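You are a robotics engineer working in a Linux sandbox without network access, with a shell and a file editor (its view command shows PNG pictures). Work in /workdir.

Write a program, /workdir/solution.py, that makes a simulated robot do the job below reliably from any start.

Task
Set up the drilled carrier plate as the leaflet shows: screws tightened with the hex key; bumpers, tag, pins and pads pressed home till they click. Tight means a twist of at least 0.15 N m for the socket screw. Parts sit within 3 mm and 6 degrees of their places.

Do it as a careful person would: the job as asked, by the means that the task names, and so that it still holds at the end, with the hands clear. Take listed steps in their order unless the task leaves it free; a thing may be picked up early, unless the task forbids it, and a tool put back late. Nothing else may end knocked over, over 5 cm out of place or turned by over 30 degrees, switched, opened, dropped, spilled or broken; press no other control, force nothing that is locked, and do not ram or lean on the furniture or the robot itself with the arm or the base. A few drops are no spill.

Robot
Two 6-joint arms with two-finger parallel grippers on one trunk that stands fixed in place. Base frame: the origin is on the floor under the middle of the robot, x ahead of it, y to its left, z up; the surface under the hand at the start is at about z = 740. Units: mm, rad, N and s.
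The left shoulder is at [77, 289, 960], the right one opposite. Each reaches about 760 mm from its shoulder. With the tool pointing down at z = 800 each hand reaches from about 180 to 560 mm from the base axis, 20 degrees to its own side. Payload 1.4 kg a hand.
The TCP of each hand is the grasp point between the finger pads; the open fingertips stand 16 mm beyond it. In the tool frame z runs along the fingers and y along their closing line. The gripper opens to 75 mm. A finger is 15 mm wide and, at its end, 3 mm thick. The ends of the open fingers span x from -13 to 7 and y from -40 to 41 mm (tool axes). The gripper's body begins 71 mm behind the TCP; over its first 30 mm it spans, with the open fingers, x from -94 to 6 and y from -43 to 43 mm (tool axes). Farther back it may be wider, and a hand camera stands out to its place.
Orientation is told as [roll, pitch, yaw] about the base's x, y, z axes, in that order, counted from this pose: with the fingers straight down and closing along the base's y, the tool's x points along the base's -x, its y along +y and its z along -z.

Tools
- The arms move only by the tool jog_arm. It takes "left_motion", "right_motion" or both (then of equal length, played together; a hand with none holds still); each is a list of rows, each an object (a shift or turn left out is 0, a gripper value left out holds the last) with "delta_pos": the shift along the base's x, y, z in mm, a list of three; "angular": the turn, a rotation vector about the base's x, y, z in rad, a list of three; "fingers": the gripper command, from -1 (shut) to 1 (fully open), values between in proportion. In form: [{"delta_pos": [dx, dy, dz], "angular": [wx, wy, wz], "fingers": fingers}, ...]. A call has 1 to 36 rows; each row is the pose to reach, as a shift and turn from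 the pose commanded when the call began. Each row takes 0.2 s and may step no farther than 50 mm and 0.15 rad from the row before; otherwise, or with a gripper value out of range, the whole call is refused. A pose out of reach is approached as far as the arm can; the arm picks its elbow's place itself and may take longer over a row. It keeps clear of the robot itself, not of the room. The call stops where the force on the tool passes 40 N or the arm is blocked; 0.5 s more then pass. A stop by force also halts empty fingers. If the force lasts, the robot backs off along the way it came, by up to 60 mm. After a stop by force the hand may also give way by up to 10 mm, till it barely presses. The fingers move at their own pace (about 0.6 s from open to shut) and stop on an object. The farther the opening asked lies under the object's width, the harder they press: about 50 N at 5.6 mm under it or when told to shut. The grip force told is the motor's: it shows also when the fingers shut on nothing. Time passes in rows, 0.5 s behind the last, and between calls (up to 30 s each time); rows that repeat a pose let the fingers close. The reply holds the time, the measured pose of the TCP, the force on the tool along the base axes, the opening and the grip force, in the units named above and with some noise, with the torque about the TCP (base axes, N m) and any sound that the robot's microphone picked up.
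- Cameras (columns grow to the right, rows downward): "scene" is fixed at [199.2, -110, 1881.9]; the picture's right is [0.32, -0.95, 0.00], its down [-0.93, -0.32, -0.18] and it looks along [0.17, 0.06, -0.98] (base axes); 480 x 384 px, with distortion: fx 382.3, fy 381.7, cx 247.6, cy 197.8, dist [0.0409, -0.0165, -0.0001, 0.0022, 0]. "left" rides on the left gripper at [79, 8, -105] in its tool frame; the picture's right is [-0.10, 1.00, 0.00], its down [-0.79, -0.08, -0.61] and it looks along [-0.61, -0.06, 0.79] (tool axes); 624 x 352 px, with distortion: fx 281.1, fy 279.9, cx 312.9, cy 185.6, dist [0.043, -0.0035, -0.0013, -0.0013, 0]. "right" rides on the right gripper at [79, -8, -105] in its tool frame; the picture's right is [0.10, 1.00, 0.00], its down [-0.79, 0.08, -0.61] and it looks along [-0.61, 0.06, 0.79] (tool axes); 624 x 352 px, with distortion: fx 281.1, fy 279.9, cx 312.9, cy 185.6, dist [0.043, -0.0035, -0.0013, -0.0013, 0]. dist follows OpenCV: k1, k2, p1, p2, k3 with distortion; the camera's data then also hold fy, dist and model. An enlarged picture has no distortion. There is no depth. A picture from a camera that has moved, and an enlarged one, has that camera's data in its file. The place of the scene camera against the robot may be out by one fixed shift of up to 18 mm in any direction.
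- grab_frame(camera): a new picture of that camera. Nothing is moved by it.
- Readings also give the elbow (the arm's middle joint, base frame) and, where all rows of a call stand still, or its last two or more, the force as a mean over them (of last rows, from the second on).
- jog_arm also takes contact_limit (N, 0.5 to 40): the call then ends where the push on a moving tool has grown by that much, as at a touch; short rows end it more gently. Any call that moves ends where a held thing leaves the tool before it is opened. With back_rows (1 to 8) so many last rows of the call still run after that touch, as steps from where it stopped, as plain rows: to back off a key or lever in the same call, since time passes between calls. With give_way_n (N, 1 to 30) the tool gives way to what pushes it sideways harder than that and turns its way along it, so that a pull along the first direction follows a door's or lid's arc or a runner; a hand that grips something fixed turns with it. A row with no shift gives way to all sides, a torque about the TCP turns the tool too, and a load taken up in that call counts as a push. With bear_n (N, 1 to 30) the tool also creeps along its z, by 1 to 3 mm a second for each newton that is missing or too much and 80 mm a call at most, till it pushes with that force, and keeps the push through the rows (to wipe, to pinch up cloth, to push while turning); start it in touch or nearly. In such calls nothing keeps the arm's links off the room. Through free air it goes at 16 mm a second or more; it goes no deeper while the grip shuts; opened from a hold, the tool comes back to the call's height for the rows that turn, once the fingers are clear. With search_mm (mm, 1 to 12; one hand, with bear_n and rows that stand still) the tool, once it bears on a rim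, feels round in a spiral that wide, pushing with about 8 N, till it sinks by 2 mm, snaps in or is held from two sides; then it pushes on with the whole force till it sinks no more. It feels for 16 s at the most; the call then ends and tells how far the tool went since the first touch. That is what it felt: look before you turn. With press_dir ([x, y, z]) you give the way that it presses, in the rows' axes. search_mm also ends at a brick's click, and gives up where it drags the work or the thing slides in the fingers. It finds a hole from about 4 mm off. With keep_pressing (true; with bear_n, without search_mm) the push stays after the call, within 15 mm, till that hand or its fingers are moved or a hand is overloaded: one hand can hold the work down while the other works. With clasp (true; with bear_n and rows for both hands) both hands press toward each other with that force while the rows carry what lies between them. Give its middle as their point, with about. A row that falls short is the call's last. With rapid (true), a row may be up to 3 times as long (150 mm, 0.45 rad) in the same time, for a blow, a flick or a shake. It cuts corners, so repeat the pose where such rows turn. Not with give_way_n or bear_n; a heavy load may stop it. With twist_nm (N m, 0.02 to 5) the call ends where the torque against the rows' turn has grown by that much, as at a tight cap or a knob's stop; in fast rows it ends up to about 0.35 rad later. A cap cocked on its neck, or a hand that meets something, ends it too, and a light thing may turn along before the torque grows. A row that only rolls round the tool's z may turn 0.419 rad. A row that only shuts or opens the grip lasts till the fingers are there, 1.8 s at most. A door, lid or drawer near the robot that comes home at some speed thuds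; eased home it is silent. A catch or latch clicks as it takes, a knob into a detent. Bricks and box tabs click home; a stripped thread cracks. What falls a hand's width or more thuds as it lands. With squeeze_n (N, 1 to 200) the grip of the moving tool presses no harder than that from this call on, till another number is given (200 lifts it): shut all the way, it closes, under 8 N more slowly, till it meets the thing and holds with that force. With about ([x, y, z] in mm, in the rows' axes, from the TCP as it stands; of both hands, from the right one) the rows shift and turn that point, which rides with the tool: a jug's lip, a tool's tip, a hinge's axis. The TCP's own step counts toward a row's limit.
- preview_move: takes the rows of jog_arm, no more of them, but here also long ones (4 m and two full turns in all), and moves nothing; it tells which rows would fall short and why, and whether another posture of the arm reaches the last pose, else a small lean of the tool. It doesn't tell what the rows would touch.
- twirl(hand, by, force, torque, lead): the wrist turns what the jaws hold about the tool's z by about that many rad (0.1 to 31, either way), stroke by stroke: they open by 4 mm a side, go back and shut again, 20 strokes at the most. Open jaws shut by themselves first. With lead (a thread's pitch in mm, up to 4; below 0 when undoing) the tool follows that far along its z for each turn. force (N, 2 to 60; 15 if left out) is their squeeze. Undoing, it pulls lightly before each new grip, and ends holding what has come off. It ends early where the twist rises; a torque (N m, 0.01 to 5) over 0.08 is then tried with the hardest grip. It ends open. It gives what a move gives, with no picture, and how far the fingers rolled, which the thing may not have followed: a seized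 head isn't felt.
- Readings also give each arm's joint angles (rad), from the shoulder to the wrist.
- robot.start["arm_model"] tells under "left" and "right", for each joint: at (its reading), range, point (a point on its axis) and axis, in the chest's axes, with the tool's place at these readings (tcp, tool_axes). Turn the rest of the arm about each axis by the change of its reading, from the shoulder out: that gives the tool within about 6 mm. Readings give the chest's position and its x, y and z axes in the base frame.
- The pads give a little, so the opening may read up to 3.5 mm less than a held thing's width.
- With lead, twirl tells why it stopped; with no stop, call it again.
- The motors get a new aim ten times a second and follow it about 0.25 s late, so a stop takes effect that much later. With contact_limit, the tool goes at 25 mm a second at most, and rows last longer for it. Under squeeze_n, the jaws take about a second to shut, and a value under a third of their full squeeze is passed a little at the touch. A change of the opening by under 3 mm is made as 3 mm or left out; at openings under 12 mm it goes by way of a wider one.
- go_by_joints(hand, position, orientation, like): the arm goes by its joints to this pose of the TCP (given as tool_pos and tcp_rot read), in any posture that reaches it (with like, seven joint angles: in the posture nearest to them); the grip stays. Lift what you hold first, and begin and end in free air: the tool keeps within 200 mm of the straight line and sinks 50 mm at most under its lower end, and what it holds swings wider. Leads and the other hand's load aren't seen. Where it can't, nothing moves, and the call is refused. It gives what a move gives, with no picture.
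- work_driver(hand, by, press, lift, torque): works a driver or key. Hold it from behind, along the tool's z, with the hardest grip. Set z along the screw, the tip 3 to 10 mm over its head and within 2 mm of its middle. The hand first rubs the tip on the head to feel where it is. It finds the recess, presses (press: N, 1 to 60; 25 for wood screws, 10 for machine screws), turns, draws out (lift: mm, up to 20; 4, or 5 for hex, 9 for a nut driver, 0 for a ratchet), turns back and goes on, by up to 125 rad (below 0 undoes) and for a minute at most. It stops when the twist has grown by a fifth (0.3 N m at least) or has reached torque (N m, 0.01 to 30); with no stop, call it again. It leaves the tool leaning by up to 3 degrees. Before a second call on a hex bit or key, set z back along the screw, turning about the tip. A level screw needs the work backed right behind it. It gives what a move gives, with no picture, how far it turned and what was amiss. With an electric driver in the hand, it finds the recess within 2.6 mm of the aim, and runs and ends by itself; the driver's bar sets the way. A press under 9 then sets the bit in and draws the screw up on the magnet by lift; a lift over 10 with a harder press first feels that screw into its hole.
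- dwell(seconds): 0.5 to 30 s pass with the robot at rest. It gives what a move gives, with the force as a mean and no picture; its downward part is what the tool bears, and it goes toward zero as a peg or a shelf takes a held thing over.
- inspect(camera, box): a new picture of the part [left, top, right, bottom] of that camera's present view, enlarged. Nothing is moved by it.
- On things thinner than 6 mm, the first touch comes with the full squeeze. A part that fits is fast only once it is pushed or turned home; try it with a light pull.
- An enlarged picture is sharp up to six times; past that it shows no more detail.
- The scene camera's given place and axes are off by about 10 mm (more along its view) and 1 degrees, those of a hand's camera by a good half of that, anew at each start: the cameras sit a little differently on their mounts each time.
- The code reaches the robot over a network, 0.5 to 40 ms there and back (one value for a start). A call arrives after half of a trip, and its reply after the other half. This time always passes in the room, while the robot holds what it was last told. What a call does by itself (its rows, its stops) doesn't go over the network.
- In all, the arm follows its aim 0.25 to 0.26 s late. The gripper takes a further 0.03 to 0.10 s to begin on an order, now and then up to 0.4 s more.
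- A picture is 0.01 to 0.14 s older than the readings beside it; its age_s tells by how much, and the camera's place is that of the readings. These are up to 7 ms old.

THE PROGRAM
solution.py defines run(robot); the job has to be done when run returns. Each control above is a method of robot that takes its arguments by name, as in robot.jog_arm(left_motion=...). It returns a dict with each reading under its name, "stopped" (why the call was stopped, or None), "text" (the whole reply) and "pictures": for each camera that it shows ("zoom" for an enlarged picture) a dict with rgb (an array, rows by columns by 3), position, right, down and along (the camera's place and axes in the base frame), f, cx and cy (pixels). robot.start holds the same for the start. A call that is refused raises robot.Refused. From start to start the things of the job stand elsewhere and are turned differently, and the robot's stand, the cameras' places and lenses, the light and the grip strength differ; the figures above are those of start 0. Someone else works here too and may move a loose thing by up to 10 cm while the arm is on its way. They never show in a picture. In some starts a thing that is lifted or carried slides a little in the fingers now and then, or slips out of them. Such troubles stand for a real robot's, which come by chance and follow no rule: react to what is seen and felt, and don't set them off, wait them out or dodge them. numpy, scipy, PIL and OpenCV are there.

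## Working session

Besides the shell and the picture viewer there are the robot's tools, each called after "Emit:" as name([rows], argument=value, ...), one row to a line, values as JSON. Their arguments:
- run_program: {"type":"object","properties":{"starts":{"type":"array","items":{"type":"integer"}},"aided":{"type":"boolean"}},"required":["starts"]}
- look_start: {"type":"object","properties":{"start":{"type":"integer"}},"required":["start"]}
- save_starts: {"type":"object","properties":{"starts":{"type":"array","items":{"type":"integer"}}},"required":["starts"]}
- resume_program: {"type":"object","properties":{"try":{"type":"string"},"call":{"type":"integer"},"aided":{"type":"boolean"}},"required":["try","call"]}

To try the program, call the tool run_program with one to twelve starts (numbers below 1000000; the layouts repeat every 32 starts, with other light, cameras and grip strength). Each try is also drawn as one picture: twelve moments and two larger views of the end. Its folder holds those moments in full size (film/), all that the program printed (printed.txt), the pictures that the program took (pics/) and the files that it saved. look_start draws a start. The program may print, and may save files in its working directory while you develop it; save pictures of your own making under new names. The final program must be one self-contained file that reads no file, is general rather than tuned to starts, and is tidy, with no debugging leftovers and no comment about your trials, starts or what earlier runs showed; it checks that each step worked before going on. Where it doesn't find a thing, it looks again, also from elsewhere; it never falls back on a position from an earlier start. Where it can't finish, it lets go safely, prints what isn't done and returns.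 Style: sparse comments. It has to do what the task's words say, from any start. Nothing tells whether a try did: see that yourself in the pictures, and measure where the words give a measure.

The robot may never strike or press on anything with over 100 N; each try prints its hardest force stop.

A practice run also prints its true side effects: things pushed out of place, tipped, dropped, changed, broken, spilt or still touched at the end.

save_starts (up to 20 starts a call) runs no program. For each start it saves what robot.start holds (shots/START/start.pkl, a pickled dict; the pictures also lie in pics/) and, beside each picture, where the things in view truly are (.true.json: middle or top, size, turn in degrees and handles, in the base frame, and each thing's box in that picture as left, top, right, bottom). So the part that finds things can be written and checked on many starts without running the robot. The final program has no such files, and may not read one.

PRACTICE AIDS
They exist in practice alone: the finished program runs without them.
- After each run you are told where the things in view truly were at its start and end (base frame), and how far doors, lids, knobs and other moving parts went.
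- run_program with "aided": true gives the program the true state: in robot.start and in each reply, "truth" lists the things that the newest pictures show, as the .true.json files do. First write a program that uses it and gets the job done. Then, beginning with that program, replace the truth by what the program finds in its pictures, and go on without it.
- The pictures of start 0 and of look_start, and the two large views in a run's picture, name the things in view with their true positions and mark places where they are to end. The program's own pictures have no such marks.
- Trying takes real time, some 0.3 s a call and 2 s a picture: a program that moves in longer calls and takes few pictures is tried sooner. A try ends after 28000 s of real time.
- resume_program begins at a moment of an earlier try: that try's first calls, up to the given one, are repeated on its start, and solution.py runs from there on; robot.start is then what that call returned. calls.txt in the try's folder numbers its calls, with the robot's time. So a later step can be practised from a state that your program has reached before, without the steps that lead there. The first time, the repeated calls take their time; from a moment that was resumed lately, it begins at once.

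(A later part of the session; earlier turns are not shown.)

Emit:
run_program(starts=[32,34,38,44,45,51,40,50,52,57,63,37])

```text
start 32: the program ran to its end; ended at 1151 s after 710 calls; force stops 0; side effects: setup key is still touched; picture: runs/026_start32/film.png
truly, at the start (base frame, mm): tall rest post middle [414.0, 237.0, 776.0], turned -124.0 degrees; tall rest post middle [291.0, 165.0, 776.0], turned 169.0 degrees; short rest post middle [289.0, 355.0, 766.0], turned 116.0 degrees; short rest post middle [275.0, 302.0, 766.0], turned -35.0 degrees; end guide middle [464.0, -449.0, 749.0], turned -19.0 degrees; end guide middle [655.0, -388.0, 749.0], turned 153.0 degrees; rest pad middle [597.0, -49.0, 747.0], turned 4.0 degrees; rest pad middle [496.0, -142.0, 747.0], turned 91.0 degrees; rest pad middle [340.0, -182.0, 755.0], turned 68.0 degrees; rest pad middle [279.0, -227.0, 747.0], turned -113.0 degrees; thin locating pin middle [407.0, 338.0, 792.0], turned -89.0 degrees; thick locating pin middle [350.0, 500.0, 752.0], turned 113.0 degrees; round data tag middle [442.0, 457.0, 751.0], turned 156.0 degrees; corner bumper middle [413.0, -359.0, 757.0], turned 11.0 degrees; corner bumper middle [498.0, -195.0, 749.0], turned 140.0 degrees; corner bumper middle [572.0, -209.0, 749.0], turned -111.0 degrees
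truly, at the end (base frame, mm): short rest post middle [275.0, 302.0, 766.0], turned -35.0 degrees; end guide middle [443.0, -64.0, 777.0], turned -82.0 degrees; end guide middle [408.0, 181.0, 777.0], turned 98.0 degrees; rest pad middle [597.0, -49.0, 747.0], turned 4.0 degrees; rest pad middle [496.0, -142.0, 747.0], turned 91.0 degrees; rest pad middle [340.0, -182.0, 755.0], turned 68.0 degrees; rest pad middle [279.0, -227.0, 747.0], turned -113.0 degrees; corner bumper middle [413.0, -359.0, 757.0], turned 11.0 degrees; corner bumper middle [498.0, -195.0, 749.0], turned 140.0 degrees; corner bumper middle [572.0, -209.0, 749.0], turned -111.0 degrees; corner bumper middle [279.0, -86.0, 749.0], turned 45.0 degrees; socket screw middle [408.0, 186.0, 777.0], turned 117.0 degrees; socket screw middle [444.0, -69.0, 777.0], turned -110.0 degrees; hex key middle [446.0, -69.0, 845.0], turned -140.0 degrees; drilled carrier plate middle [426.0, 59.0, 760.0], turned -82.0 degrees; white kitting board middle [390.0, -260.0, 745.0], turned -90.0 degrees
survey t 198 []
the end guide is not where it was
stopped in row 5 (left hand): the held thing left the tool; the commanded pose is now the measured one
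the right screw is not seen
ABORT
t 1151 calls 710 cpu 102

start 34: the program ran to its end; ended at 1143 s after 727 calls; force stops 0; side effects: none; picture: runs/026_start34/film.png
truly, at the start (base frame, mm): tall rest post middle [378.0, 228.0, 776.0], turned -94.0 degrees; tall rest post middle [348.0, 35.0, 776.0], turned -137.0 degrees; short rest post middle [350.0, 307.0, 766.0], turned -11.0 degrees; short rest post middle [352.0, 172.0, 766.0], turned -82.0 degrees; end guide middle [466.0, -428.0, 749.0], turned -17.0 degrees; end guide middle [578.0, -262.0, 749.0], turned -5.0 degrees; rest pad middle [362.0, -438.0, 747.0], turned -135.0 degrees; rest pad middle [485.0, -209.0, 755.0], turned -102.0 degrees; rest pad middle [332.0, -243.0, 747.0], turned -134.0 degrees; rest pad middle [545.0, -152.0, 747.0], turned 98.0 degrees; thin locating pin middle [465.0, 347.0, 792.0], turned -85.0 degrees; thick locating pin middle [308.0, 351.0, 752.0], turned 86.0 degrees; round data tag middle [333.0, 120.0, 751.0], turned -125.0 degrees; corner bumper middle [323.0, -55.0, 749.0], turned 33.0 degrees; corner bumper middle [612.0, -148.0, 749.0], turned 43.0 degrees; corner bumper middle [724.0, -324.0, 749.0], turned 57.0 degrees
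truly, at the end (base frame, mm): tall rest post middle [378.0, 228.0, 776.0], turned -94.0 degrees; tall rest post middle [348.0, 35.0, 776.0], turned -137.0 degrees; short rest post middle [350.0, 307.0, 766.0], turned -11.0 degrees; short rest post middle [352.0, 172.0, 766.0], turned -82.0 degrees; end guide middle [485.0, -67.0, 777.0], turned -84.0 degrees; end guide middle [459.0, 180.0, 777.0], turned 96.0 degrees; rest pad middle [362.0, -438.0, 747.0], turned -135.0 degrees; rest pad middle [485.0, -209.0, 755.0], turned -102.0 degrees; rest pad middle [332.0, -243.0, 747.0], turned -134.0 degrees; rest pad middle [545.0, -152.0, 747.0], turned 98.0 degrees; thin locating pin middle [465.0, 347.0, 792.0], turned -85.0 degrees; thick locating pin middle [308.0, 351.0, 752.0], turned 86.0 degrees; round data tag middle [333.0, 120.0, 751.0], turned -125.0 degrees; corner bumper middle [323.0, -55.0, 749.0], turned 33.0 degrees; corner bumper middle [612.0, -148.0, 749.0], turned 43.0 degrees; corner bumper middle [724.0, -324.0, 749.0], turned 57.0 degrees
survey t 178 []
the right screw is not seen
the right screw is not seen
The plate is set up.
t 1143 calls 727 cpu 84

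start 38: the program ran to its end; ended at 1046 s after 626 calls; force stops 0; side effects: none; picture: runs/026_start38/film.png
truly, at the start (base frame, mm): tall rest post middle [342.0, 475.0, 776.0], turned 178.0 degrees; tall rest post middle [253.0, 222.0, 776.0], turned -108.0 degrees; short rest post middle [571.0, 260.0, 766.0], turned -168.0 degrees; short rest post middle [466.0, 361.0, 766.0], turned 89.0 degrees; end guide middle [540.0, -204.0, 749.0], turned 171.0 degrees; end guide middle [545.0, -62.0, 749.0], turned 24.0 degrees; rest pad middle [453.0, -159.0, 747.0], turned -120.0 degrees; rest pad middle [557.0, -345.0, 747.0], turned 113.0 degrees; rest pad middle [244.0, -271.0, 747.0], turned -131.0 degrees; rest pad middle [226.0, -114.0, 747.0], turned -81.0 degrees; thin locating pin middle [347.0, 359.0, 792.0], turned -88.0 degrees; thick locating pin middle [436.0, 508.0, 752.0], turned 7.0 degrees; round data tag middle [323.0, 528.0, 751.0], turned -136.0 degrees; corner bumper middle [472.0, -109.0, 749.0], turned -54.0 degrees; corner bumper middle [268.0, -32.0, 749.0], turned 32.0 degrees; corner bumper middle [533.0, 187.0, 749.0], turned 70.0 degrees
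truly, at the end (base frame, mm): tall rest post middle [300.0, 515.0, 750.0], turned 30.0 degrees; tall rest post middle [253.0, 222.0, 776.0], turned -108.0 degrees; short rest post middle [571.0, 260.0, 766.0], turned -168.0 degrees; short rest post middle [466.0, 361.0, 766.0], turned 89.0 degrees; end guide middle [537.0, 88.0, 777.0], turned -53.0 degrees; end guide middle [387.0, 286.0, 777.0], turned 127.0 degrees; rest pad middle [453.0, -159.0, 747.0], turned -120.0 degrees; rest pad middle [557.0, -345.0, 747.0], turned 113.0 degrees; rest pad middle [244.0, -271.0, 747.0], turned -131.0 degrees; rest pad middle [226.0, -114.0, 747.0], turned -81.0 degrees; thin locating pin middle [327.0, 394.0, 792.0], turned -54.0 degrees; thick locating pin middle [435.0, 515.0, 752.0], turned 97.0 degrees; round data tag middle [341.0, 542.0, 751.0], turned 163.0 degrees; corner bumper middle [472.0, -109.0, 749.0], turned -54.0 degrees; corner bumper middle [268.0, -32.0, 749.0], turned 32.0 degrees; corner bumper middle [565.0, 224.0, 749.0], turned -5.0 degrees
survey t 207 ['MISS thin pin [347.0, 359.0, 792.0] 0', 'count thin pin 0']
the hex key is not where it was
no hex key can be brought to its place
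no hex key can be brought to its place
no hex key can be brought to its place
no hex key can be brought to its place
Not done: the hex key is not back in its block.
The plate is set up.
t 1046 calls 626 cpu 102

start 44: the program ran to its end; ended at 1150 s after 764 calls; force stops 0; side effects: setup key is still touched; picture: runs/026_start44/film.png
truly, at the start (base frame, mm): tall rest post middle [298.0, 431.0, 776.0], turned -177.0 degrees; tall rest post middle [498.0, 394.0, 750.0], turned 155.0 degrees; short rest post middle [288.0, 89.0, 766.0], turned -155.0 degrees; short rest post middle [606.0, 198.0, 766.0], turned 31.0 degrees; end guide middle [615.0, -341.0, 749.0], turned -81.0 degrees; end guide middle [548.0, -410.0, 749.0], turned 167.0 degrees; rest pad middle [287.0, -419.0, 747.0], turned -13.0 degrees; rest pad middle [476.0, -455.0, 747.0], turned 17.0 degrees; rest pad middle [583.0, -85.0, 747.0], turned 73.0 degrees; rest pad middle [285.0, -225.0, 747.0], turned 38.0 degrees; thin locating pin middle [405.0, 280.0, 792.0], turned -90.0 degrees; thick locating pin middle [506.0, 267.0, 752.0], turned -99.0 degrees; round data tag middle [291.0, 305.0, 751.0], turned 71.0 degrees; corner bumper middle [306.0, -93.0, 749.0], turned 131.0 degrees; corner bumper middle [421.0, -206.0, 757.0], turned 52.0 degrees; corner bumper middle [586.0, -267.0, 749.0], turned -142.0 degrees
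truly, at the end (base frame, mm): tall rest post middle [298.0, 431.0, 776.0], turned -177.0 degrees; tall rest post middle [498.0, 394.0, 750.0], turned 155.0 degrees; short rest post middle [288.0, 89.0, 766.0], turned -155.0 degrees; short rest post middle [606.0, 198.0, 766.0], turned 31.0 degrees; end guide middle [449.0, 124.0, 777.0], turned 89.0 degrees; end guide middle [450.0, -124.0, 777.0], turned -90.0 degrees; rest pad middle [287.0, -419.0, 747.0], turned -13.0 degrees; rest pad middle [476.0, -455.0, 747.0], turned 17.0 degrees; rest pad middle [583.0, -85.0, 747.0], turned 73.0 degrees; rest pad middle [285.0, -225.0, 747.0], turned 38.0 degrees; thin locating pin middle [405.0, 280.0, 792.0], turned -90.0 degrees; thick locating pin middle [506.0, 267.0, 752.0], turned -99.0 degrees; corner bumper middle [306.0, -93.0, 749.0], turned 131.0 degrees; corner bumper middle [421.0, -206.0, 757.0], turned 52.0 degrees; corner bumper middle [649.0, -256.0, 749.0], turned -148.0 degrees; corner bumper middle [504.0, -256.0, 749.0], turned -44.0 degrees
survey t 181 []
ABORT
t 1150 calls 764 cpu 82

start 45: the program ran to its end; ended at 1092 s after 694 calls; force stops 0; side effects: none; picture: runs/026_start45/film.png
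truly, at the start (base frame, mm): tall rest post middle [338.0, 333.0, 776.0], turned -74.0 degrees; tall rest post middle [341.0, 437.0, 776.0], turned -88.0 degrees; short rest post middle [333.0, 123.0, 766.0], turned -179.0 degrees; short rest post middle [352.0, 39.0, 766.0], turned 118.0 degrees; end guide middle [640.0, -129.0, 749.0], turned 103.0 degrees; end guide middle [446.0, -473.0, 749.0], turned 72.0 degrees; rest pad middle [568.0, -202.0, 747.0], turned 33.0 degrees; rest pad middle [331.0, -28.0, 747.0], turned -46.0 degrees; rest pad middle [350.0, -106.0, 747.0], turned 9.0 degrees; rest pad middle [615.0, -417.0, 747.0], turned -55.0 degrees; thin locating pin middle [455.0, 330.0, 792.0], turned -90.0 degrees; thick locating pin middle [566.0, 310.0, 752.0], turned 88.0 degrees; round data tag middle [511.0, 425.0, 751.0], turned 130.0 degrees; corner bumper middle [330.0, -225.0, 749.0], turned 87.0 degrees; corner bumper middle [661.0, -214.0, 749.0], turned -118.0 degrees; corner bumper middle [682.0, -292.0, 749.0], turned 4.0 degrees
truly, at the end (base frame, mm): tall rest post middle [338.0, 333.0, 776.0], turned -74.0 degrees; tall rest post middle [341.0, 437.0, 776.0], turned -88.0 degrees; short rest post middle [333.0, 123.0, 766.0], turned -179.0 degrees; short rest post middle [352.0, 39.0, 766.0], turned 118.0 degrees; end guide middle [467.0, 179.0, 777.0], turned 96.0 degrees; end guide middle [495.0, -68.0, 777.0], turned -84.0 degrees; rest pad middle [568.0, -202.0, 747.0], turned 33.0 degrees; rest pad middle [331.0, -28.0, 747.0], turned -46.0 degrees; rest pad middle [350.0, -106.0, 747.0], turned 9.0 degrees; rest pad middle [615.0, -417.0, 747.0], turned -55.0 degrees; thin locating pin middle [455.0, 330.0, 792.0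], turned -90.0 degrees; thick locating pin middle [566.0, 310.0, 752.0], turned 88.0 degrees; round data tag middle [511.0, 425.0, 751.0], turned 130.0 degrees; corner bumper middle [330.0, -225.0, 749.0], turned 87.0 degrees; corner bumper middle [661.0, -214.0, 749.0], turned -118.0 degrees; corner bumper middle [682.0, -292.0, 749.0], turned 4.0 degrees
survey t 169 []
the left screw is not seen
the right screw is not seen
The plate is set up.
t 1092 calls 694 cpu 79

start 51: the program ran to its end; ended at 251 s after 137 calls; force stops 0; side effects: setup guide0 is still touched; picture: runs/026_start51/film.png
truly, at the start (base frame, mm): tall rest post middle [302.0, 434.0, 776.0], turned 11.0 degrees; tall rest post middle [299.0, 367.0, 776.0], turned -23.0 degrees; short rest post middle [371.0, 471.0, 766.0], turned -161.0 degrees; short rest post middle [329.0, 236.0, 766.0], turned -153.0 degrees; end guide middle [611.0, 1.0, 749.0], turned -170.0 degrees; end guide middle [279.0, -108.0, 749.0], turned -1.0 degrees; rest pad middle [548.0, -98.0, 747.0], turned 114.0 degrees; rest pad middle [306.0, 59.0, 747.0], turned 147.0 degrees; rest pad middle [416.0, -404.0, 747.0], turned 96.0 degrees; rest pad middle [419.0, -197.0, 755.0], turned 151.0 degrees; thin locating pin middle [410.0, 351.0, 792.0], turned -90.0 degrees; thick locating pin middle [469.0, 576.0, 752.0], turned 4.0 degrees; round data tag middle [584.0, 231.0, 751.0], turned -111.0 degrees; corner bumper middle [290.0, -215.0, 749.0], turned -95.0 degrees; corner bumper middle [531.0, -257.0, 749.0], turned 14.0 degrees; corner bumper middle [346.0, -236.0, 757.0], turned -164.0 degrees
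truly, at the end (base frame, mm): tall rest post middle [302.0, 434.0, 776.0], turned 11.0 degrees; tall rest post middle [299.0, 367.0, 776.0], turned -23.0 degrees; short rest post middle [371.0, 471.0, 766.0], turned -161.0 degrees; short rest post middle [329.0, 236.0, 766.0], turned -153.0 degrees; end guide middle [318.0, -475.0, 986.0], turned 146.0 degrees; end guide middle [450.0, 224.0, 777.0], turned 90.0 degrees; rest pad middle [548.0, -98.0, 747.0], turned 114.0 degrees; rest pad middle [306.0, 59.0, 747.0], turned 147.0 degrees; rest pad middle [416.0, -404.0, 747.0], turned 96.0 degrees; rest pad middle [419.0, -197.0, 755.0], turned 151.0 degrees; thin locating pin middle [410.0, 351.0, 792.0], turned -90.0 degrees; thick locating pin middle [469.0, 576.0, 752.0], turned 4.0 degrees; round data tag middle [584.0, 231.0, 751.0], turned -111.0 degrees; corner bumper middle [290.0, -215.0, 749.0], turned -95.0 degrees; corner bumper middle [531.0, -257.0, 749.0], turned 14.0 degrees; corner bumper middle [346.0, -236.0, 757.0], turned -164.0 degrees
survey t 154 []
no end guide can be brought to its place
no end guide can be brought to its place
no end guide can be brought to its place
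no end guide can be brought to its place
no end guide can be brought to its place
no screw can be brought to its place
no screw can be brought to its place
no screw can be brought to its place
no screw can be brought to its place
no screw can be brought to its place
Not done: end guide at right, screw at left, screw at right.
t 251 calls 137 cpu 67

start 40: the program ran to its end; ended at 1074 s after 854 calls; force stops 0; side effects: none; picture: runs/026_start40/film.png
truly, at the start (base frame, mm): tall rest post middle [413.0, 245.0, 776.0], turned 91.0 degrees; tall rest post middle [712.0, 87.0, 776.0], turned -88.0 degrees; short rest post middle [395.0, 119.0, 766.0], turned 1.0 degrees; short rest post middle [352.0, 261.0, 766.0], turned -108.0 degrees; end guide middle [497.0, -401.0, 749.0], turned -102.0 degrees; end guide middle [733.0, -219.0, 749.0], turned -11.0 degrees; rest pad middle [662.0, -183.0, 747.0], turned 75.0 degrees; rest pad middle [621.0, -103.0, 747.0], turned -19.0 degrees; rest pad middle [433.0, 45.0, 747.0], turned 54.0 degrees; rest pad middle [426.0, -48.0, 747.0], turned 7.0 degrees; thin locating pin middle [493.0, 357.0, 792.0], turned -89.0 degrees; thick locating pin middle [407.0, 545.0, 752.0], turned 21.0 degrees; round data tag middle [360.0, 341.0, 751.0], turned -179.0 degrees; corner bumper middle [684.0, -54.0, 749.0], turned -38.0 degrees; corner bumper middle [352.0, 38.0, 749.0], turned 133.0 degrees; corner bumper middle [359.0, -105.0, 749.0], turned 133.0 degrees
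truly, at the end (base frame, mm): tall rest post middle [598.0, 180.0, 790.0], turned 54.0 degrees; tall rest post middle [598.0, 20.0, 790.0], turned -68.0 degrees; short rest post middle [502.0, 180.0, 781.0], turned -27.0 degrees; end guide middle [497.0, -401.0, 749.0], turned -102.0 degrees; end guide middle [733.0, -219.0, 749.0], turned -11.0 degrees; rest pad middle [598.0, 180.0, 826.0], turned 78.0 degrees; rest pad middle [598.0, 20.0, 826.0], turned 79.0 degrees; rest pad middle [502.0, 64.0, 806.0], turned 53.0 degrees; rest pad middle [502.0, 180.0, 806.0], turned 9.0 degrees; thin locating pin middle [554.0, 140.0, 799.0], turned -86.0 degrees; thick locating pin middle [554.0, 60.0, 799.0], turned 151.0 degrees; round data tag middle [498.0, 126.0, 770.0], turned -164.0 degrees; corner bumper middle [620.0, -34.0, 778.0], turned -52.0 degrees; corner bumper middle [620.0, 234.0, 777.0], turned 134.0 degrees; corner bumper middle [480.0, 234.0, 777.0], turned 105.0 degrees; corner bumper middle [480.0, -34.0, 777.0], turned -32.0 degrees
survey t 160 []
the black post does not go in at A
The plate is set up.
t 1074 calls 854 cpu 83

start 50: the program ran to its end; ended at 739 s after 575 calls; force stops 1, the hardest at 40 N; side effects: none; picture: runs/026_start50/film.png
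truly, at the start (base frame, mm): tall rest post middle [513.0, 357.0, 776.0], turned 92.0 degrees; tall rest post middle [464.0, 520.0, 776.0], turned -72.0 degrees; short rest post middle [458.0, 334.0, 766.0], turned -24.0 degrees; short rest post middle [222.0, 248.0, 766.0], turned -3.0 degrees; end guide middle [620.0, -223.0, 749.0], turned 73.0 degrees; end guide middle [535.0, 0.0, 749.0], turned -41.0 degrees; rest pad middle [239.0, 5.0, 747.0], turned 142.0 degrees; rest pad middle [249.0, 92.0, 747.0], turned -108.0 degrees; rest pad middle [225.0, -182.0, 747.0], turned -62.0 degrees; rest pad middle [292.0, -137.0, 755.0], turned -64.0 degrees; thin locating pin middle [329.0, 421.0, 792.0], turned -91.0 degrees; thick locating pin middle [226.0, 172.0, 752.0], turned -91.0 degrees; round data tag middle [281.0, 203.0, 751.0], turned 164.0 degrees; corner bumper middle [461.0, -262.0, 749.0], turned -29.0 degrees; corner bumper middle [527.0, 66.0, 749.0], turned 74.0 degrees; corner bumper middle [259.0, -305.0, 749.0], turned 150.0 degrees
truly, at the end (base frame, mm): tall rest post middle [448.0, 229.0, 790.0], turned 120.0 degrees; tall rest post middle [448.0, 69.0, 790.0], turned -158.0 degrees; short rest post middle [352.0, 113.0, 781.0], turned -24.0 degrees; end guide middle [620.0, -223.0, 749.0], turned 73.0 degrees; end guide middle [535.0, 0.0, 749.0], turned -41.0 degrees; rest pad middle [352.0, 113.0, 806.0], turned 127.0 degrees; rest pad middle [448.0, 229.0, 826.0], turned -63.0 degrees; rest pad middle [448.0, 69.0, 826.0], turned -44.0 degrees; rest pad middle [352.0, 229.0, 806.0], turned -89.0 degrees; thin locating pin middle [404.0, 189.0, 799.0], turned -88.0 degrees; thick locating pin middle [404.0, 109.0, 799.0], turned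 165.0 degrees; round data tag middle [348.0, 175.0, 769.0], turned 165.0 degrees; corner bumper middle [470.0, 15.0, 777.0], turned -13.0 degrees; corner bumper middle [470.0, 283.0, 777.0], turned 75.0 degrees; corner bumper middle [330.0, 15.0, 777.0], turned 122.0 degrees; corner bumper middle [330.0, 283.0, 777.0], turned -155.0 degrees
survey t 160 ['MISS thin pin [329.0, 422.0, 792.0] 12']
the thin pin is not where it was
The plate is set up.
t 739 calls 575 cpu 73

start 52: the program ran to its end; ended at 990 s after 697 calls; force stops 0; side effects: none; picture: runs/026_start52/film.png
truly, at the start (base frame, mm): tall rest post middle [293.0, 468.0, 776.0], turned -164.0 degrees; tall rest post middle [471.0, 269.0, 767.0], turned -73.0 degrees; short rest post middle [294.0, 395.0, 766.0], turned -165.0 degrees; short rest post middle [403.0, 487.0, 766.0], turned -31.0 degrees; end guide middle [661.0, -157.0, 749.0], turned 60.0 degrees; end guide middle [535.0, -167.0, 749.0], turned -102.0 degrees; rest pad middle [316.0, -67.0, 747.0], turned -63.0 degrees; rest pad middle [273.0, 15.0, 747.0], turned -177.0 degrees; rest pad middle [494.0, -281.0, 747.0], turned -35.0 degrees; rest pad middle [443.0, -178.0, 755.0], turned 91.0 degrees; thin locating pin middle [405.0, 380.0, 792.0], turned -90.0 degrees; thick locating pin middle [587.0, 496.0, 752.0], turned 92.0 degrees; round data tag middle [257.0, 318.0, 751.0], turned -156.0 degrees; corner bumper middle [582.0, 172.0, 749.0], turned -11.0 degrees; corner bumper middle [652.0, -231.0, 749.0], turned -6.0 degrees; corner bumper middle [577.0, -263.0, 749.0], turned 80.0 degrees
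truly, at the end (base frame, mm): tall rest post middle [498.0, 180.0, 790.0], turned -149.0 degrees; tall rest post middle [498.0, 20.0, 790.0], turned -67.0 degrees; short rest post middle [402.0, 64.0, 781.0], turned -133.0 degrees; short rest post middle [402.0, 180.0, 781.0], turned -60.0 degrees; end guide middle [661.0, -157.0, 749.0], turned 60.0 degrees; end guide middle [535.0, -167.0, 749.0], turned -102.0 degrees; rest pad middle [402.0, 180.0, 806.0], turned -2.0 degrees; rest pad middle [498.0, 180.0, 826.0], turned -100.0 degrees; rest pad middle [498.0, 20.0, 826.0], turned -33.0 degrees; rest pad middle [402.0, 64.0, 806.0], turned 92.0 degrees; thin locating pin middle [454.0, 140.0, 799.0], turned -89.0 degrees; thick locating pin middle [454.0, 60.0, 799.0], turned 164.0 degrees; round data tag middle [398.0, 126.0, 769.0], turned -109.0 degrees; corner bumper middle [511.0, 235.0, 784.0], turned 16.0 degrees; corner bumper middle [380.0, 234.0, 777.0], turned 55.0 degrees; corner bumper middle [520.0, -34.0, 777.0], turned 81.0 degrees
survey t 192 []
the bumper is not where it was
the bumper is not where it was
no bumper can be brought to its place
no bumper can be brought to its place
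no bumper can be brought to its place
no bumper can be brought to its place
no bumper can be brought to its place
the black post is not where it was
Not done: bumper at corner 1.
t 990 calls 697 cpu 99

start 57: the program ran to its end; ended at 993 s after 717 calls; force stops 0; side effects: none; picture: runs/026_start57/film.png
truly, at the start (base frame, mm): tall rest post middle [590.0, 186.0, 776.0], turned -123.0 degrees; tall rest post middle [490.0, 384.0, 750.0], turned -56.0 degrees; short rest post middle [377.0, 470.0, 766.0], turned -162.0 degrees; end guide middle [540.0, -210.0, 749.0], turned -145.0 degrees; end guide middle [698.0, -301.0, 749.0], turned 16.0 degrees; rest pad middle [302.0, 24.0, 747.0], turned -38.0 degrees; rest pad middle [434.0, -473.0, 747.0], turned 45.0 degrees; rest pad middle [552.0, -300.0, 747.0], turned -108.0 degrees; rest pad middle [624.0, -416.0, 747.0], turned 114.0 degrees; thin locating pin middle [379.0, 331.0, 792.0], turned -90.0 degrees; thick locating pin middle [349.0, 230.0, 752.0], turned -2.0 degrees; round data tag middle [428.0, 479.0, 751.0], turned 102.0 degrees; corner bumper middle [273.0, -214.0, 749.0], turned 30.0 degrees; corner bumper middle [582.0, -29.0, 749.0], turned 37.0 degrees; corner bumper middle [321.0, -34.0, 749.0], turned 35.0 degrees; corner bumper middle [584.0, -141.0, 749.0], turned -8.0 degrees
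truly, at the end (base frame, mm): tall rest post middle [499.0, 131.0, 790.0], turned -107.0 degrees; tall rest post middle [499.0, -29.0, 790.0], turned -83.0 degrees; short rest post middle [403.0, 131.0, 781.0], turned 153.0 degrees; short rest post middle [403.0, 15.0, 781.0], turned -67.0 degrees; end guide middle [540.0, -210.0, 749.0], turned -145.0 degrees; end guide middle [698.0, -301.0, 749.0], turned 16.0 degrees; rest pad middle [403.0, 131.0, 806.0], turned -97.0 degrees; rest pad middle [403.0, 15.0, 806.0], turned 125.0 degrees; rest pad middle [499.0, -29.0, 826.0], turned -91.0 degrees; rest pad middle [499.0, 131.0, 826.0], turned 162.0 degrees; thin locating pin middle [455.0, 91.0, 799.0], turned -88.0 degrees; thick locating pin middle [455.0, 11.0, 799.0], turned -166.0 degrees; round data tag middle [399.0, 77.0, 770.0], turned 102.0 degrees; corner bumper middle [381.0, -83.0, 777.0], turned 1.0 degrees; corner bumper middle [374.0, 185.0, 784.0], turned 55.0 degrees; corner bumper middle [521.0, 185.0, 777.0], turned 45.0 degrees
survey t 177 []
the bumper is not where it was
the bumper is not where it was
the bumper is not where it was
the bumper is not where it was
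the bumper is not where it was
Not done: bumper at corner 3.
t 993 calls 717 cpu 92

start 63: the program ran to its end; ended at 27 s after 23 calls; force stops 0; side effects: none; picture: runs/026_start63/film.png
truly, at the start (base frame, mm): tall rest post middle [321.0, 202.0, 776.0], turned 50.0 degrees; tall rest post middle [278.0, 257.0, 776.0], turned 123.0 degrees; short rest post middle [533.0, 420.0, 750.0], turned -88.0 degrees; short rest post middle [555.0, 372.0, 766.0], turned -105.0 degrees; end guide middle [536.0, -256.0, 749.0], turned -19.0 degrees; end guide middle [588.0, -57.0, 749.0], turned 6.0 degrees; rest pad middle [534.0, -434.0, 747.0], turned 46.0 degrees; rest pad middle [258.0, 10.0, 747.0], turned -133.0 degrees; rest pad middle [503.0, -384.0, 747.0], turned 141.0 degrees; rest pad middle [497.0, -159.0, 747.0], turned 88.0 degrees; thin locating pin middle [421.0, 342.0, 792.0], turned -85.0 degrees; thick locating pin middle [589.0, 30.0, 752.0], turned 65.0 degrees; round data tag middle [287.0, 355.0, 751.0], turned -145.0 degrees; corner bumper middle [312.0, -88.0, 749.0], turned 63.0 degrees; corner bumper middle [608.0, -135.0, 749.0], turned -156.0 degrees; corner bumper middle [407.0, -446.0, 749.0], turned -53.0 degrees
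truly, at the end (base frame, mm): tall rest post middle [321.0, 202.0, 776.0], turned 50.0 degrees; tall rest post middle [278.0, 257.0, 776.0], turned 123.0 degrees; short rest post middle [533.0, 420.0, 750.0], turned -88.0 degrees; short rest post middle [555.0, 372.0, 766.0], turned -105.0 degrees; end guide middle [536.0, -256.0, 749.0], turned -19.0 degrees; end guide middle [588.0, -57.0, 749.0], turned 6.0 degrees; rest pad middle [534.0, -434.0, 747.0], turned 46.0 degrees; rest pad middle [258.0, 10.0, 747.0], turned -133.0 degrees; rest pad middle [503.0, -384.0, 747.0], turned 141.0 degrees; rest pad middle [497.0, -159.0, 747.0], turned 88.0 degrees; thin locating pin middle [421.0, 342.0, 792.0], turned -85.0 degrees; thick locating pin middle [589.0, 30.0, 752.0], turned 65.0 degrees; round data tag middle [287.0, 355.0, 751.0], turned -145.0 degrees; corner bumper middle [312.0, -88.0, 749.0], turned 63.0 degrees; corner bumper middle [608.0, -135.0, 749.0], turned -156.0 degrees; corner bumper middle [407.0, -446.0, 749.0], turned -53.0 degrees
Nothing is done: the left camera does not find the plate or its own fingers.
t 26 calls 23 cpu 2

start 37: the program ran to its end; ended at 881 s after 640 calls; force stops 0; side effects: none; picture: runs/026_start37/film.png
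truly, at the start (base frame, mm): tall rest post middle [382.0, 91.0, 776.0], turned -12.0 degrees; tall rest post middle [390.0, 339.0, 776.0], turned 31.0 degrees; short rest post middle [664.0, 476.0, 766.0], turned 179.0 degrees; short rest post middle [387.0, 249.0, 766.0], turned 167.0 degrees; end guide middle [594.0, -388.0, 749.0], turned 110.0 degrees; end guide middle [663.0, -219.0, 749.0], turned -137.0 degrees; rest pad middle [378.0, -203.0, 747.0], turned -127.0 degrees; rest pad middle [407.0, 22.0, 747.0], turned 148.0 degrees; rest pad middle [662.0, -140.0, 747.0], turned 105.0 degrees; rest pad middle [448.0, -183.0, 755.0], turned -165.0 degrees; thin locating pin middle [505.0, 380.0, 792.0], turned -90.0 degrees; thick locating pin middle [458.0, 512.0, 752.0], turned -45.0 degrees; round data tag middle [456.0, 289.0, 750.0], turned 76.0 degrees; corner bumper middle [381.0, -113.0, 749.0], turned -19.0 degrees; corner bumper middle [696.0, 86.0, 749.0], turned 14.0 degrees; corner bumper middle [451.0, -119.0, 757.0], turned 1.0 degrees
truly, at the end (base frame, mm): tall rest post middle [599.0, 21.0, 790.0], turned -45.0 degrees; tall rest post middle [598.0, 180.0, 790.0], turned -28.0 degrees; end guide middle [594.0, -388.0, 749.0], turned 110.0 degrees; end guide middle [663.0, -219.0, 749.0], turned -137.0 degrees; rest pad middle [502.0, 180.0, 806.0], turned -170.0 degrees; rest pad middle [598.0, 180.0, 826.0], turned 148.0 degrees; rest pad middle [599.0, 21.0, 826.0], turned 168.0 degrees; rest pad middle [503.0, 64.0, 806.0], turned -164.0 degrees; thin locating pin middle [554.0, 140.0, 799.0], turned -89.0 degrees; thick locating pin middle [555.0, 60.0, 799.0], turned 122.0 degrees; round data tag middle [499.0, 126.0, 769.0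], turned -10.0 degrees; corner bumper middle [480.0, 234.0, 777.0], turned -65.0 degrees; corner bumper middle [620.0, 235.0, 777.0], turned 14.0 degrees; corner bumper middle [481.0, -34.0, 777.0], turned -43.0 degrees; corner bumper middle [621.0, -33.0, 778.0], turned -17.0 degrees; socket screw middle [393.0, 480.0, 745.0], turned -97.0 degrees
survey t 169 []
a straight move leaves the reach of the arm
The plate is set up.
t 881 calls 640 cpu 80
```

```bash
cd /workdir
cat > dev/log.sh <<'EOF'
#!/bin/bash
# usage: log.sh RUN_start [width]
grep -v "jog_arm.*} $\| inspect \|grab_frame" /workdir/runs/$1*/log.txt | sed 's/np.float64//g; s/  */ /g; s/\[ /[/g' | cut -c1-${2:-170}
EOF
bash dev/log.sh 026_start34 150 | sed -n '/^key /,$p' | awk '/^turn /{n++; if(n%3!=0) next} {print}' | head -90
```

```text
key left 44.97
[v64 examine]
examine hex key 0.72 0.86 180 [-0.81 -0.95 -0.39]
[v65 examine]
examine hex key 0.6 0.5 190 [0.21 -0.21 0.86]
miss [-0.43 -0.34 -0.29 -0.1 0.15 -0.18]
closed 71.3 72 54.8 [-0.2 0.11 0.22 -0. 0. -0. ]
held hex key 0.46 241 [-1.15 -0.12 1. -0.44 2.34 0.42]
[v66 held]
tighten [247.71 85. ]
held hex key 0.52 346 [-0.58 -0.1 0.81 -0. -0.38 0.11]
[v67 held]
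plate 0.63 30 [-0.12 -0.21 0.09 -0.21 -0.03 0.04]
[v68 wide]
held hex key 0.53 347 [-0.07 0. 0.05 0.01 0.13 0.01]
[v69 held]
plate 0.62 86 [0.44 0.27 0.53 -0.1 -0.02 0.03]
[v70 wide]
settled [-0.98 0.64 7.69]
touch [-0.13 0.32 3.08]
turn 243.86 [-0.42 -0.55 2.77] [0.78 -0.49] [-0.02 -0.04 -0.01] 71.3 
turn 239.51 [-0.61 -0.45 2.66] [0.82 -0.74] [0.01 -0.03 0.03] 71.3 
turn 235.02 [-0.05 -0.17 3.03] [0.67 -1.14] [0.07 -0.06 0.01] 71.3 
turn 230.46 [-0.14 -0.31 2.79] [0.65 -1.44] [0.06 -0.04 -0.01] 71.3 
turn 226.12 [-0.35 -0.69 -0.55] [0.54 -0.83] [0.07 -0.11 0.04] 71.3 
turn 222.08 [-0.39 -0.81 -0.68] [0.51 -0.83] [0.06 -0.03 0.04] 71.3 
turn 217.19 [-0.2 -0.65 -0.61] [0.45 -1.03] [0.02 -0.03 -0.02] 71.3 
turn 212.84 [-0.05 -0.54 -0.48] [0.57 -0.89] [0.06 -0.01 0.03] 71.3 
turn 207.94 [0.02 -0.64 -0.5 ] [0.37 -1.17] [0.07 -0.12 0.01] 71.3 
turn 202.27 [-0.16 -0.85 -0.47] [0.34 -0.94] [0.06 -0.01 0.05] 71.3 
turn 196.65 [-0.29 -1.17 -0.6 ] [0.26 -0.96] [0.05 -0.03 0.05] 71.3 
turn 190.05 [-0.09 -0.73 -0.97] [0.21 -1.11] [0.07 0.05 0.02] 71.3 
turn 183.04 [-0.21 -1.09 -0.92] [0.1 -1.32] [0.04 -0.11 0.03] 71.3 
turn 175.87 [-0.45 -1.72 -0.67] [0.04 -1.15] [0.09 0.01 0.05] 71.3 
turn 168.44 [-0.5 -1.53 -0.71] [-0.34 -1.08] [0.05 -0.1 0.07] 71.3 
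turn 160.85 [-0.66 -1.84 -0.96] [-0.46 -0.83] [0.04 -0.1 0.06] 71.3 
turn 154.04 [-0.55 -1.95 -0.85] [-0.74 -0.78] [0.05 -0.04 0.03] 71.3 
turn 147.24 [-0.62 -2.11 -0.64] [-0.96 -0.57] [0.01 -0.1 0.06] 71.3 
turn 140.4 [-0.89 -2.28 -0.89] [-0.78 -0.52] [0.05 -0.07 0.04] 71.3 
turn 133.77 [-0.82 -2.45 -0.92] [-0.61 -0.42] [0.02 -0.03 0.04] 71.3 
turn 127.82 [-0.93 -2.56 -0.95] [-0.7 -0.28] [0.03 -0.05 0. ] 71.3 
turn 122.13 [-0.62 -1.34 -1.09] [-0.53 -0.41] [0.03 -0.01 0.06] 71.3 
turn 117.34 [-0.67 -2.05 -0.84] [-0.77 -0.49] [0.03 0.03 0.03] 71.3 
turn 112.74 [-0.66 -2.13 -1.04] [-0.81 -0.13] [0.02 0.05 0. ] 71.3 
turn 108.45 [-0.77 -1.96 -1.04] [-0.58 -0.25] [0.01 0.01 0. ] 71.3 
turn 104.25 [-0.61 -1.74 -0.98] [-0.89 -0.09] [0.02 0.01 0.01] 71.3 
turn 100.4 [-0.47 -1.84 -1.03] [-0.86 -0.46] [0.05 0.05 0.02] 71.3 
turn 96.8 [-0.46 -1.97 -0.97] [-0.98 -0.24] [0. -0.01 -0.01] 71.3 
turn 92.4 [-0.37 -1.69 -1.21] [-0.84 -0.32] [0.01 0.02 0.01] 71.3 
held hex key 0.53 324 [-0.15 -0.03 0.15 0.05 0.41 -0.05]
[v71 held]
plate 0.66 954 [-0.55 -1.06 -0.78 0.29 -0.34 0.05]
[v72 wide]
seen [0.08 -0.04 -0.36]
out [0.71 -0.76 11.58]
held hex key 0.57 347 [0.04 0. 0.1 0.03 0.01 -0.01]
[v73 held]
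plate 0.6 148 [-1.19 0.51 0.03 0.14 0.16 -0.03]
[v74 wide]
settled [-0.99 -0.24 5.75]
touch [0.55 -1.11 4.33]
turn 208.2 [0.22 -3.58 4.57] [0.2 -0.21] [-0.01 -0.12 0.03] 71.3 
turn 202.56 [0.09 -2.74 4.63] [0.33 -0.6 ] [0.04 -0.05 0.07] 71.3 
turn 197.09 [0.25 -3.25 4.56] [0.06 -0.63] [0.01 -0.03 0.06] 71.3 
turn 191.02 [0.17 -3.7 4.54] [0.12 -0.7 ] [0.05 0.01 0.03] 71.3 
turn 184.08 [0.21 -4.05 4.46] [-0.06 -0.62] [0.04 -0.02 0.05] 71.3 
turn 176.56 [0.3 -4.58 4.46] [0.07 -0.5 ] [0.05 -0.01 0.04] 71.3 
turn 168.93 [0.26 -5.25 4.55] [-0.07 -0.56] [0.06 0. 0.05] 71.3 
turn 161.15 [0.28 -5.57 4.49] [-0.38 -0.14] [-0.01 0. 0.02] 71.3 
turn 152.25 [-0.92 -5.7 4.36] [-0.71 -0.07] [0. -0.12 0. ] 71.3 
turn 144.03 [-1.7 -5.92 4.43] [-0.67 -0.24] [-0.02 -0.09 0.02] 71.3 
held hex key 0.55 344 [-0.04 -0.02 0.02 0.02 0.04 -0. ]
[v75 held]
plate 0.63 828 [0.55 -0.71 0.16 -0.19 -0.04 -0.1 ]
[v76 wide]
seen [-2.58 -5.65 4.34]
out [-0.57 -0.47 10.05]
held hex key 0.55 346 [0.17 0.02 -0.09 0.01 0.06 0. ]
[v77 held]
plate 0.6 102 [0.31 1.45 0.45 -0.06 0.03 0.19]
[v78 wide]
settled [-0.58 -0.34 6.28]
touch [-0.18 -0.04 2.76]
turn 246.51 [0.55 -0.39 2.49] [0.36 -0.19] [0. -0.05 0.02] 71.3 
turn 242.68 [0.52 -0.49 2.45] [0.25 -0.46] [0.05 -0.04 0.02] 71.3 
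turn 238.83 [0.37 -0.17 2.59] [0.54 -0.75] [-0.03 -0.08 0.02] 71.3 
turn 235.34 [0.71 -0.1 3.24] [0.37 -0.9 ] [-0.01 -0.11 0.05] 71.3 
turn 231.36 [0.74 -0.39 2.53] [0.28 -1.14] [0.06 -0.04 -0.01] 71.3 
turn 227.38 [0.57 -0.28 2.6 ] [0.51 -1.02] [0.1 -0.08 0.05] 71.3 
turn 223.08 [0.6 -0.69 2.81] [0.4 -0.96] [0.04 -0.05 -0.01] 71.3 
```

```bash
cd /workdir; for s in 34 44; do echo == $s; bash dev/log.sh 026_start$s 130 | sed -n '/^key /,$p' | grep -v "^\[v\|^held" | awk '/^turn /{if(!f){f=1;first=$0;n=0}; n++; last=$0; if(n%12==1)print; next} {if(f){print last" (n="n")";f=0}; print}' | tail -n +$([ $s = 34 ] && echo 30 || echo 5) | head -75; done
```

```text
== 34
plate 0.63 828 [0.55 -0.71 0.16 -0.19 -0.04 -0.1 ]
seen [-2.58 -5.65 4.34]
out [-0.57 -0.47 10.05]
plate 0.6 102 [0.31 1.45 0.45 -0.06 0.03 0.19]
settled [-0.58 -0.34 6.28]
touch [-0.18 -0.04 2.76]
turn 246.51 [0.55 -0.39 2.49] [0.36 -0.19] [0. -0.05 0.02] 71.3 
turn 231.36 [0.74 -0.39 2.53] [0.28 -1.14] [0.06 -0.04 -0.01] 71.3 
turn 214.02 [0.33 -1.55 2.75] [0.36 -0.54] [0.07 -0.04 0.01] 71.3 
turn 193.09 [0.32 -1.67 -0.98] [0.24 -0.81] [0.05 -0.01 0.06] 71.3 
turn 176.59 [0.45 -3.29 -0.92] [-0.02 -0.34] [-0.02 0.15 0.23] 71.3 
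turn 170.67 [0.69 -2.08 -0.96] [-0.2 -0.13] [0.06 0.14 0.36] 71.3  (n=58)
plate 0.57 556 [-0.96 -2.04 -0.06 0.25 -0.11 -0.4 ]
seen [1.45 -0.16 -0.8 ]
out [-1.91 1.27 -1.24]
tighten [195. 85.]
plate 0.07 398 [0.21 -0.21 -1.79 0.23 0.14 -0.39]
plate 0.12 418 [-2.41 2.72 2.37 0.76 -0.95 1.21]
trouble the right screw is not seen
602 dwell 971.3 w2.4 c78 {'seconds': 0.7} 
tighten [190. 90.]
plate 0.07 450 [0.06 0.73 0.29 0.16 0.42 0.02]
plate 0.11 424 [-1.85 6.31 1.85 -0.53 0.41 -0.48]
trouble the right screw is not seen
616 dwell 998.5 w2.2 c80 {'seconds': 0.7} 
tighten [180. 85.]
plate 0.69 311 [-1.32 2.27 -0.15 0.12 0.12 0.21]
plate 0.69 429 [-0.55 -0.67 -0.3 0.07 -0.14 -0.08]
settled [-0.06 -0.21 5.8 ]
touch [-0.11 0.77 4.39]
turn 178.21 [-2.2 -0.24 3.58] [0.05 -0.84] [0.01 -0.08 0.03] 71.3 
turn 152.33 [-2.11 0.46 3.31] [-0.48 -1.43] [0.07 -0.05 0.03] 71.3 
turn 123.2 [-2.14 -0.54 3.16] [-0.79 -0.58] [0. -0.05 0.03] 71.3 
turn 97.77 [-0.77 -1.25 -1.59] [-0.62 -0.12] [0.07 -0.01 0.14] 71.3 
turn 90.14 [-0.08 -0.8 -1.66] [-0.97 -0.26] [0.12 0.12 0.26] 71.3  (n=45)
plate 0.72 172 [-0.28 -0.46 -0.43 0.11 0.18 0.15]
seen [0.08 -1.15 -1.02]
out [-1.38 1.25 4.18]
plate 0.62 231 [-0. 0.52 -0.82 -0.05 -0.07 -0.06]
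settled [0.63 0.29 8.83]
touch [1.49 -0.27 2.58]
turn 148.19 [0.7 -1.64 2.25] [-0.54 -0.35] [-0.03 -0.14 0.11] 71.3 
turn 139.94 [-0.01 -2.69 1.88] [-0.41 -0.2 ] [0.12 0.06 0.43] 71.3 
turn 138.08 [-0.65 -2.89 1.86] [-0.21 -0.04] [-0.08 -0.01 0.35] 71.3  (n=18)
plate 0.63 240 [-1.11 -2.4 0.27 -0.03 -0.19 -0.23]
seen [0.72 -0.61 1.65]
out [0.12 -0.18 0.63]
===== the key block hex key [] lean 39.78 1.96 t 1121.1
plate 0.89 144 [-3.58 -2.47 -0.03 0.15 0.16 -0.02]
plate 0.85 204 [0.55 1.18 0.17 0.03 0.38 0.04]
hover [-1.7 0.93 39.98]
settled [-0.71 -0.97 37.82]
touch [1.62 -0.11 30.99]
push 2 [2.84 0.38 20.54] [-0.87 -0.15] F [-1.4 -0.2 -0.3] 71.3
examine hex key 0.71 0.86 202 [-2.78 0.45 -0.64]
CK screws call 726 t 1138.8 cpu 83
== 44
closed 71.0 72 55.6 [0.1 -0.29 0.18 0.17 0.06 0.15]
tighten [55.21 -115. ]
plate 0.55 119 [-0.4 -0.12 1.38 -0.29 0.14 0.02]
plate 0.57 143 [-0.02 -0.72 -0.59 -0.04 -0.11 0.16]
settled [0.24 0.71 7.11]
touch [-0.41 0.69 3.42]
turn 54.05 [-1.96 -0.27 3.06] [0.89 -0.31] [0.01 -0.1 0.01] 71.0 
turn 35.24 [-1.41 -0.29 2.89] [0.73 -0.77] [0.07 -0.07 0.03] 71.0 
turn 13.49 [-1.69 -0.78 2.81] [0.55 -1.19] [0.08 0.02 0.02] 71.0 
turn -14.12 [-1.26 -1.62 2.77] [-0.01 -0.78] [0.08 0.01 0.01] 71.0 
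turn -14.12 [-1.26 -1.62 2.77] [-0.01 -0.78] [0.08 0.01 0.01] 71.0  (n=37)
plate 0.59 551 [-1.04 -0.94 -0.94 0.22 -0.19 -0.24]
seen [0.11 -0.69 3.61]
out [-0.65 0.58 9.21]
plate 0.55 162 [1.07 0.65 0.79 0.04 -0.14 0.31]
settled [0.03 -0.09 6.83]
touch [0.56 -1.33 3.67]
turn 53.79 [-1.08 -1.7 2.91] [0.54 -0.11] [0. -0.11 0.01] 71.0 
turn 36.71 [-0.44 -2.03 3.06] [0.27 -0.62] [0. -0.05 0.04] 71.0 
turn 17.15 [-1.16 -2.37 2.74] [0.51 -0.34] [0.03 -0.1 0.05] 71.0 
turn -8.54 [-1.69 -3.41 2.9 ] [0.28 -0.57] [0.06 0. 0.07] 71.0 
turn -15.72 [-1.75 -3.96 2.62] [0.19 -0.47] [0.08 0.08 0.06] 71.0  (n=40)
plate 0.6 539 [-1.19 -0.54 -1.11 -0.02 0.11 -0.27]
seen [-0.8 -3.25 3.71]
out [-0.65 1.36 8.79]
plate 0.56 156 [0.77 0.74 1.21 -0.01 -0.08 0.2 ]
settled [0.21 -0.38 6.55]
touch [0.8 -0.15 3.5 ]
turn 54.17 [-0.07 -1.44 2.75] [0.49 -0.14] [-0.04 -0.03 0.01] 71.0 
turn 37.29 [0.38 -1.38 2.92] [0.36 -0.84] [-0.04 -0.1 0.05] 71.0 
turn 18.11 [-0.16 -2.22 2.68] [0.76 -0.83] [0.06 0. 0.02] 71.0 
turn -5.68 [-0.91 -3.23 2.75] [0.42 -0.75] [0.07 0. 0.04] 71.0 
turn -14.75 [-1.06 -3.61 2.87] [0.08 -0.3 ] [0.06 0.04 0.02] 71.0  (n=41)
plate 0.59 536 [-1.05 -0.43 -1.01 0.06 0.09 -0.17]
seen [0.16 -3.14 3.54]
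out [-0.22 1.43 8.47]
plate 0.56 157 [1.45 0.56 1.35 0.02 -0.13 0.26]
settled [-0.29 0.22 8.62]
touch [0.09 0.33 3.28]
turn 54.14 [-1.59 -1.57 2.57] [0.61 -0.17] [0.02 -0.1 -0.01] 71.0 
turn 36.62 [-0.58 -1.41 2.86] [0.36 -0.72] [0.01 -0.08 0.01] 71.0 
turn 16.88 [-2.01 -2.23 2.49] [0.51 -0.95] [0.04 -0.07 0.04] 71.0 
turn -9.31 [-1.61 -3.45 2.38] [0.26 -0.65] [0.07 0.04 0.05] 71.0 
turn -14.02 [-1.56 -4.15 2.66] [0.29 -0.47] [0.09 0.04 0.07] 71.0  (n=39)
plate 0.59 530 [-1.33 -1.14 -0.89 -0.07 0.12 -0.29]
seen [-0.47 -2.88 3.56]
out [-0. 0.31 10.88]
plate 0.57 157 [1.19 0.69 1.03 0.01 -0.13 0.28]
settled [0.75 0.03 7.42]
touch [0.76 0.31 3.37]
turn 54.22 [-1.3 -1.12 2.49] [0.72 -0.09] [0.03 -0.12 0.03] 71.0 
turn 37.23 [0.2 -1.01 2.63] [0.23 -0.8 ] [0.06 -0.04 0.04] 71.0 
turn 19.36 [-1.07 -2.1 2.54] [0.48 -0.61] [0.02 0. 0.01] 71.0 
turn -5.26 [-1.27 -3.07 2.14] [0.27 -0.51] [0.06 0.09 0.03] 71.0 
turn -14.26 [-1.28 -3.51 2.36] [0.09 -0.35] [0.03 0.03 0.08] 71.0  (n=41)
plate 0.59 527 [-1.19 -0.52 -1.27 0.07 0.14 -0.22]
seen [0.57 -3.23 3.43]
out [-0.51 1.44 7.98]
plate 0.59 172 [1.19 0.81 1.32 0.02 -0.08 0.23]
settled [-0.19 0.72 6.59]
touch [1.08 -0.26 3.33]
turn 54.14 [-0.9 -2.4 2.36] [0.47 0.02] [-0.06 -0.08 0.02] 71.0 
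turn 38.0 [-0.01 -2.24 2.72] [0.27 -0.49] [0.01 -0.04 0. ] 71.0 
turn 20.39 [-0.89 -2.31 2.33] [0.73 -0.57] [0.03 -0.04 0.04] 71.0 
turn -2.72 [-1.2 -3.65 2.5 ] [0.44 -0.67] [0.11 0.04 0.04] 71.0 
turn -14.14 [-1.22 -4.95 2.35] [0. -0.53] [0.06 0.03 0.05] 71.0  (n=42)
plate 0.59 524 [-1.22 -1.31 -1.16 -0. 0.11 -0.22]
seen [0.09 -3.55 3.36]
out [-0.97 0.54 10.01]
plate 0.58 153 [0.98 1.33 1.37 -0. -0.12 0.28]
settled [-0.37 0.19 6. ]
touch [0.18 0.45 3.05]
turn 53.89 [-0.94 -0.57 2.15] [0.8 -0.36] [-0.02 -0.11 0.04] 71.0 
turn 34.95 [-0.06 -1.46 2.03] [0.5 -0.95] [0.03 -0.03 0.03] 71.0 
turn 14.55 [-1.28 -2.22 2.39] [0.31 -0.66] [0.08 -0.02 -0.01] 71.0 
```

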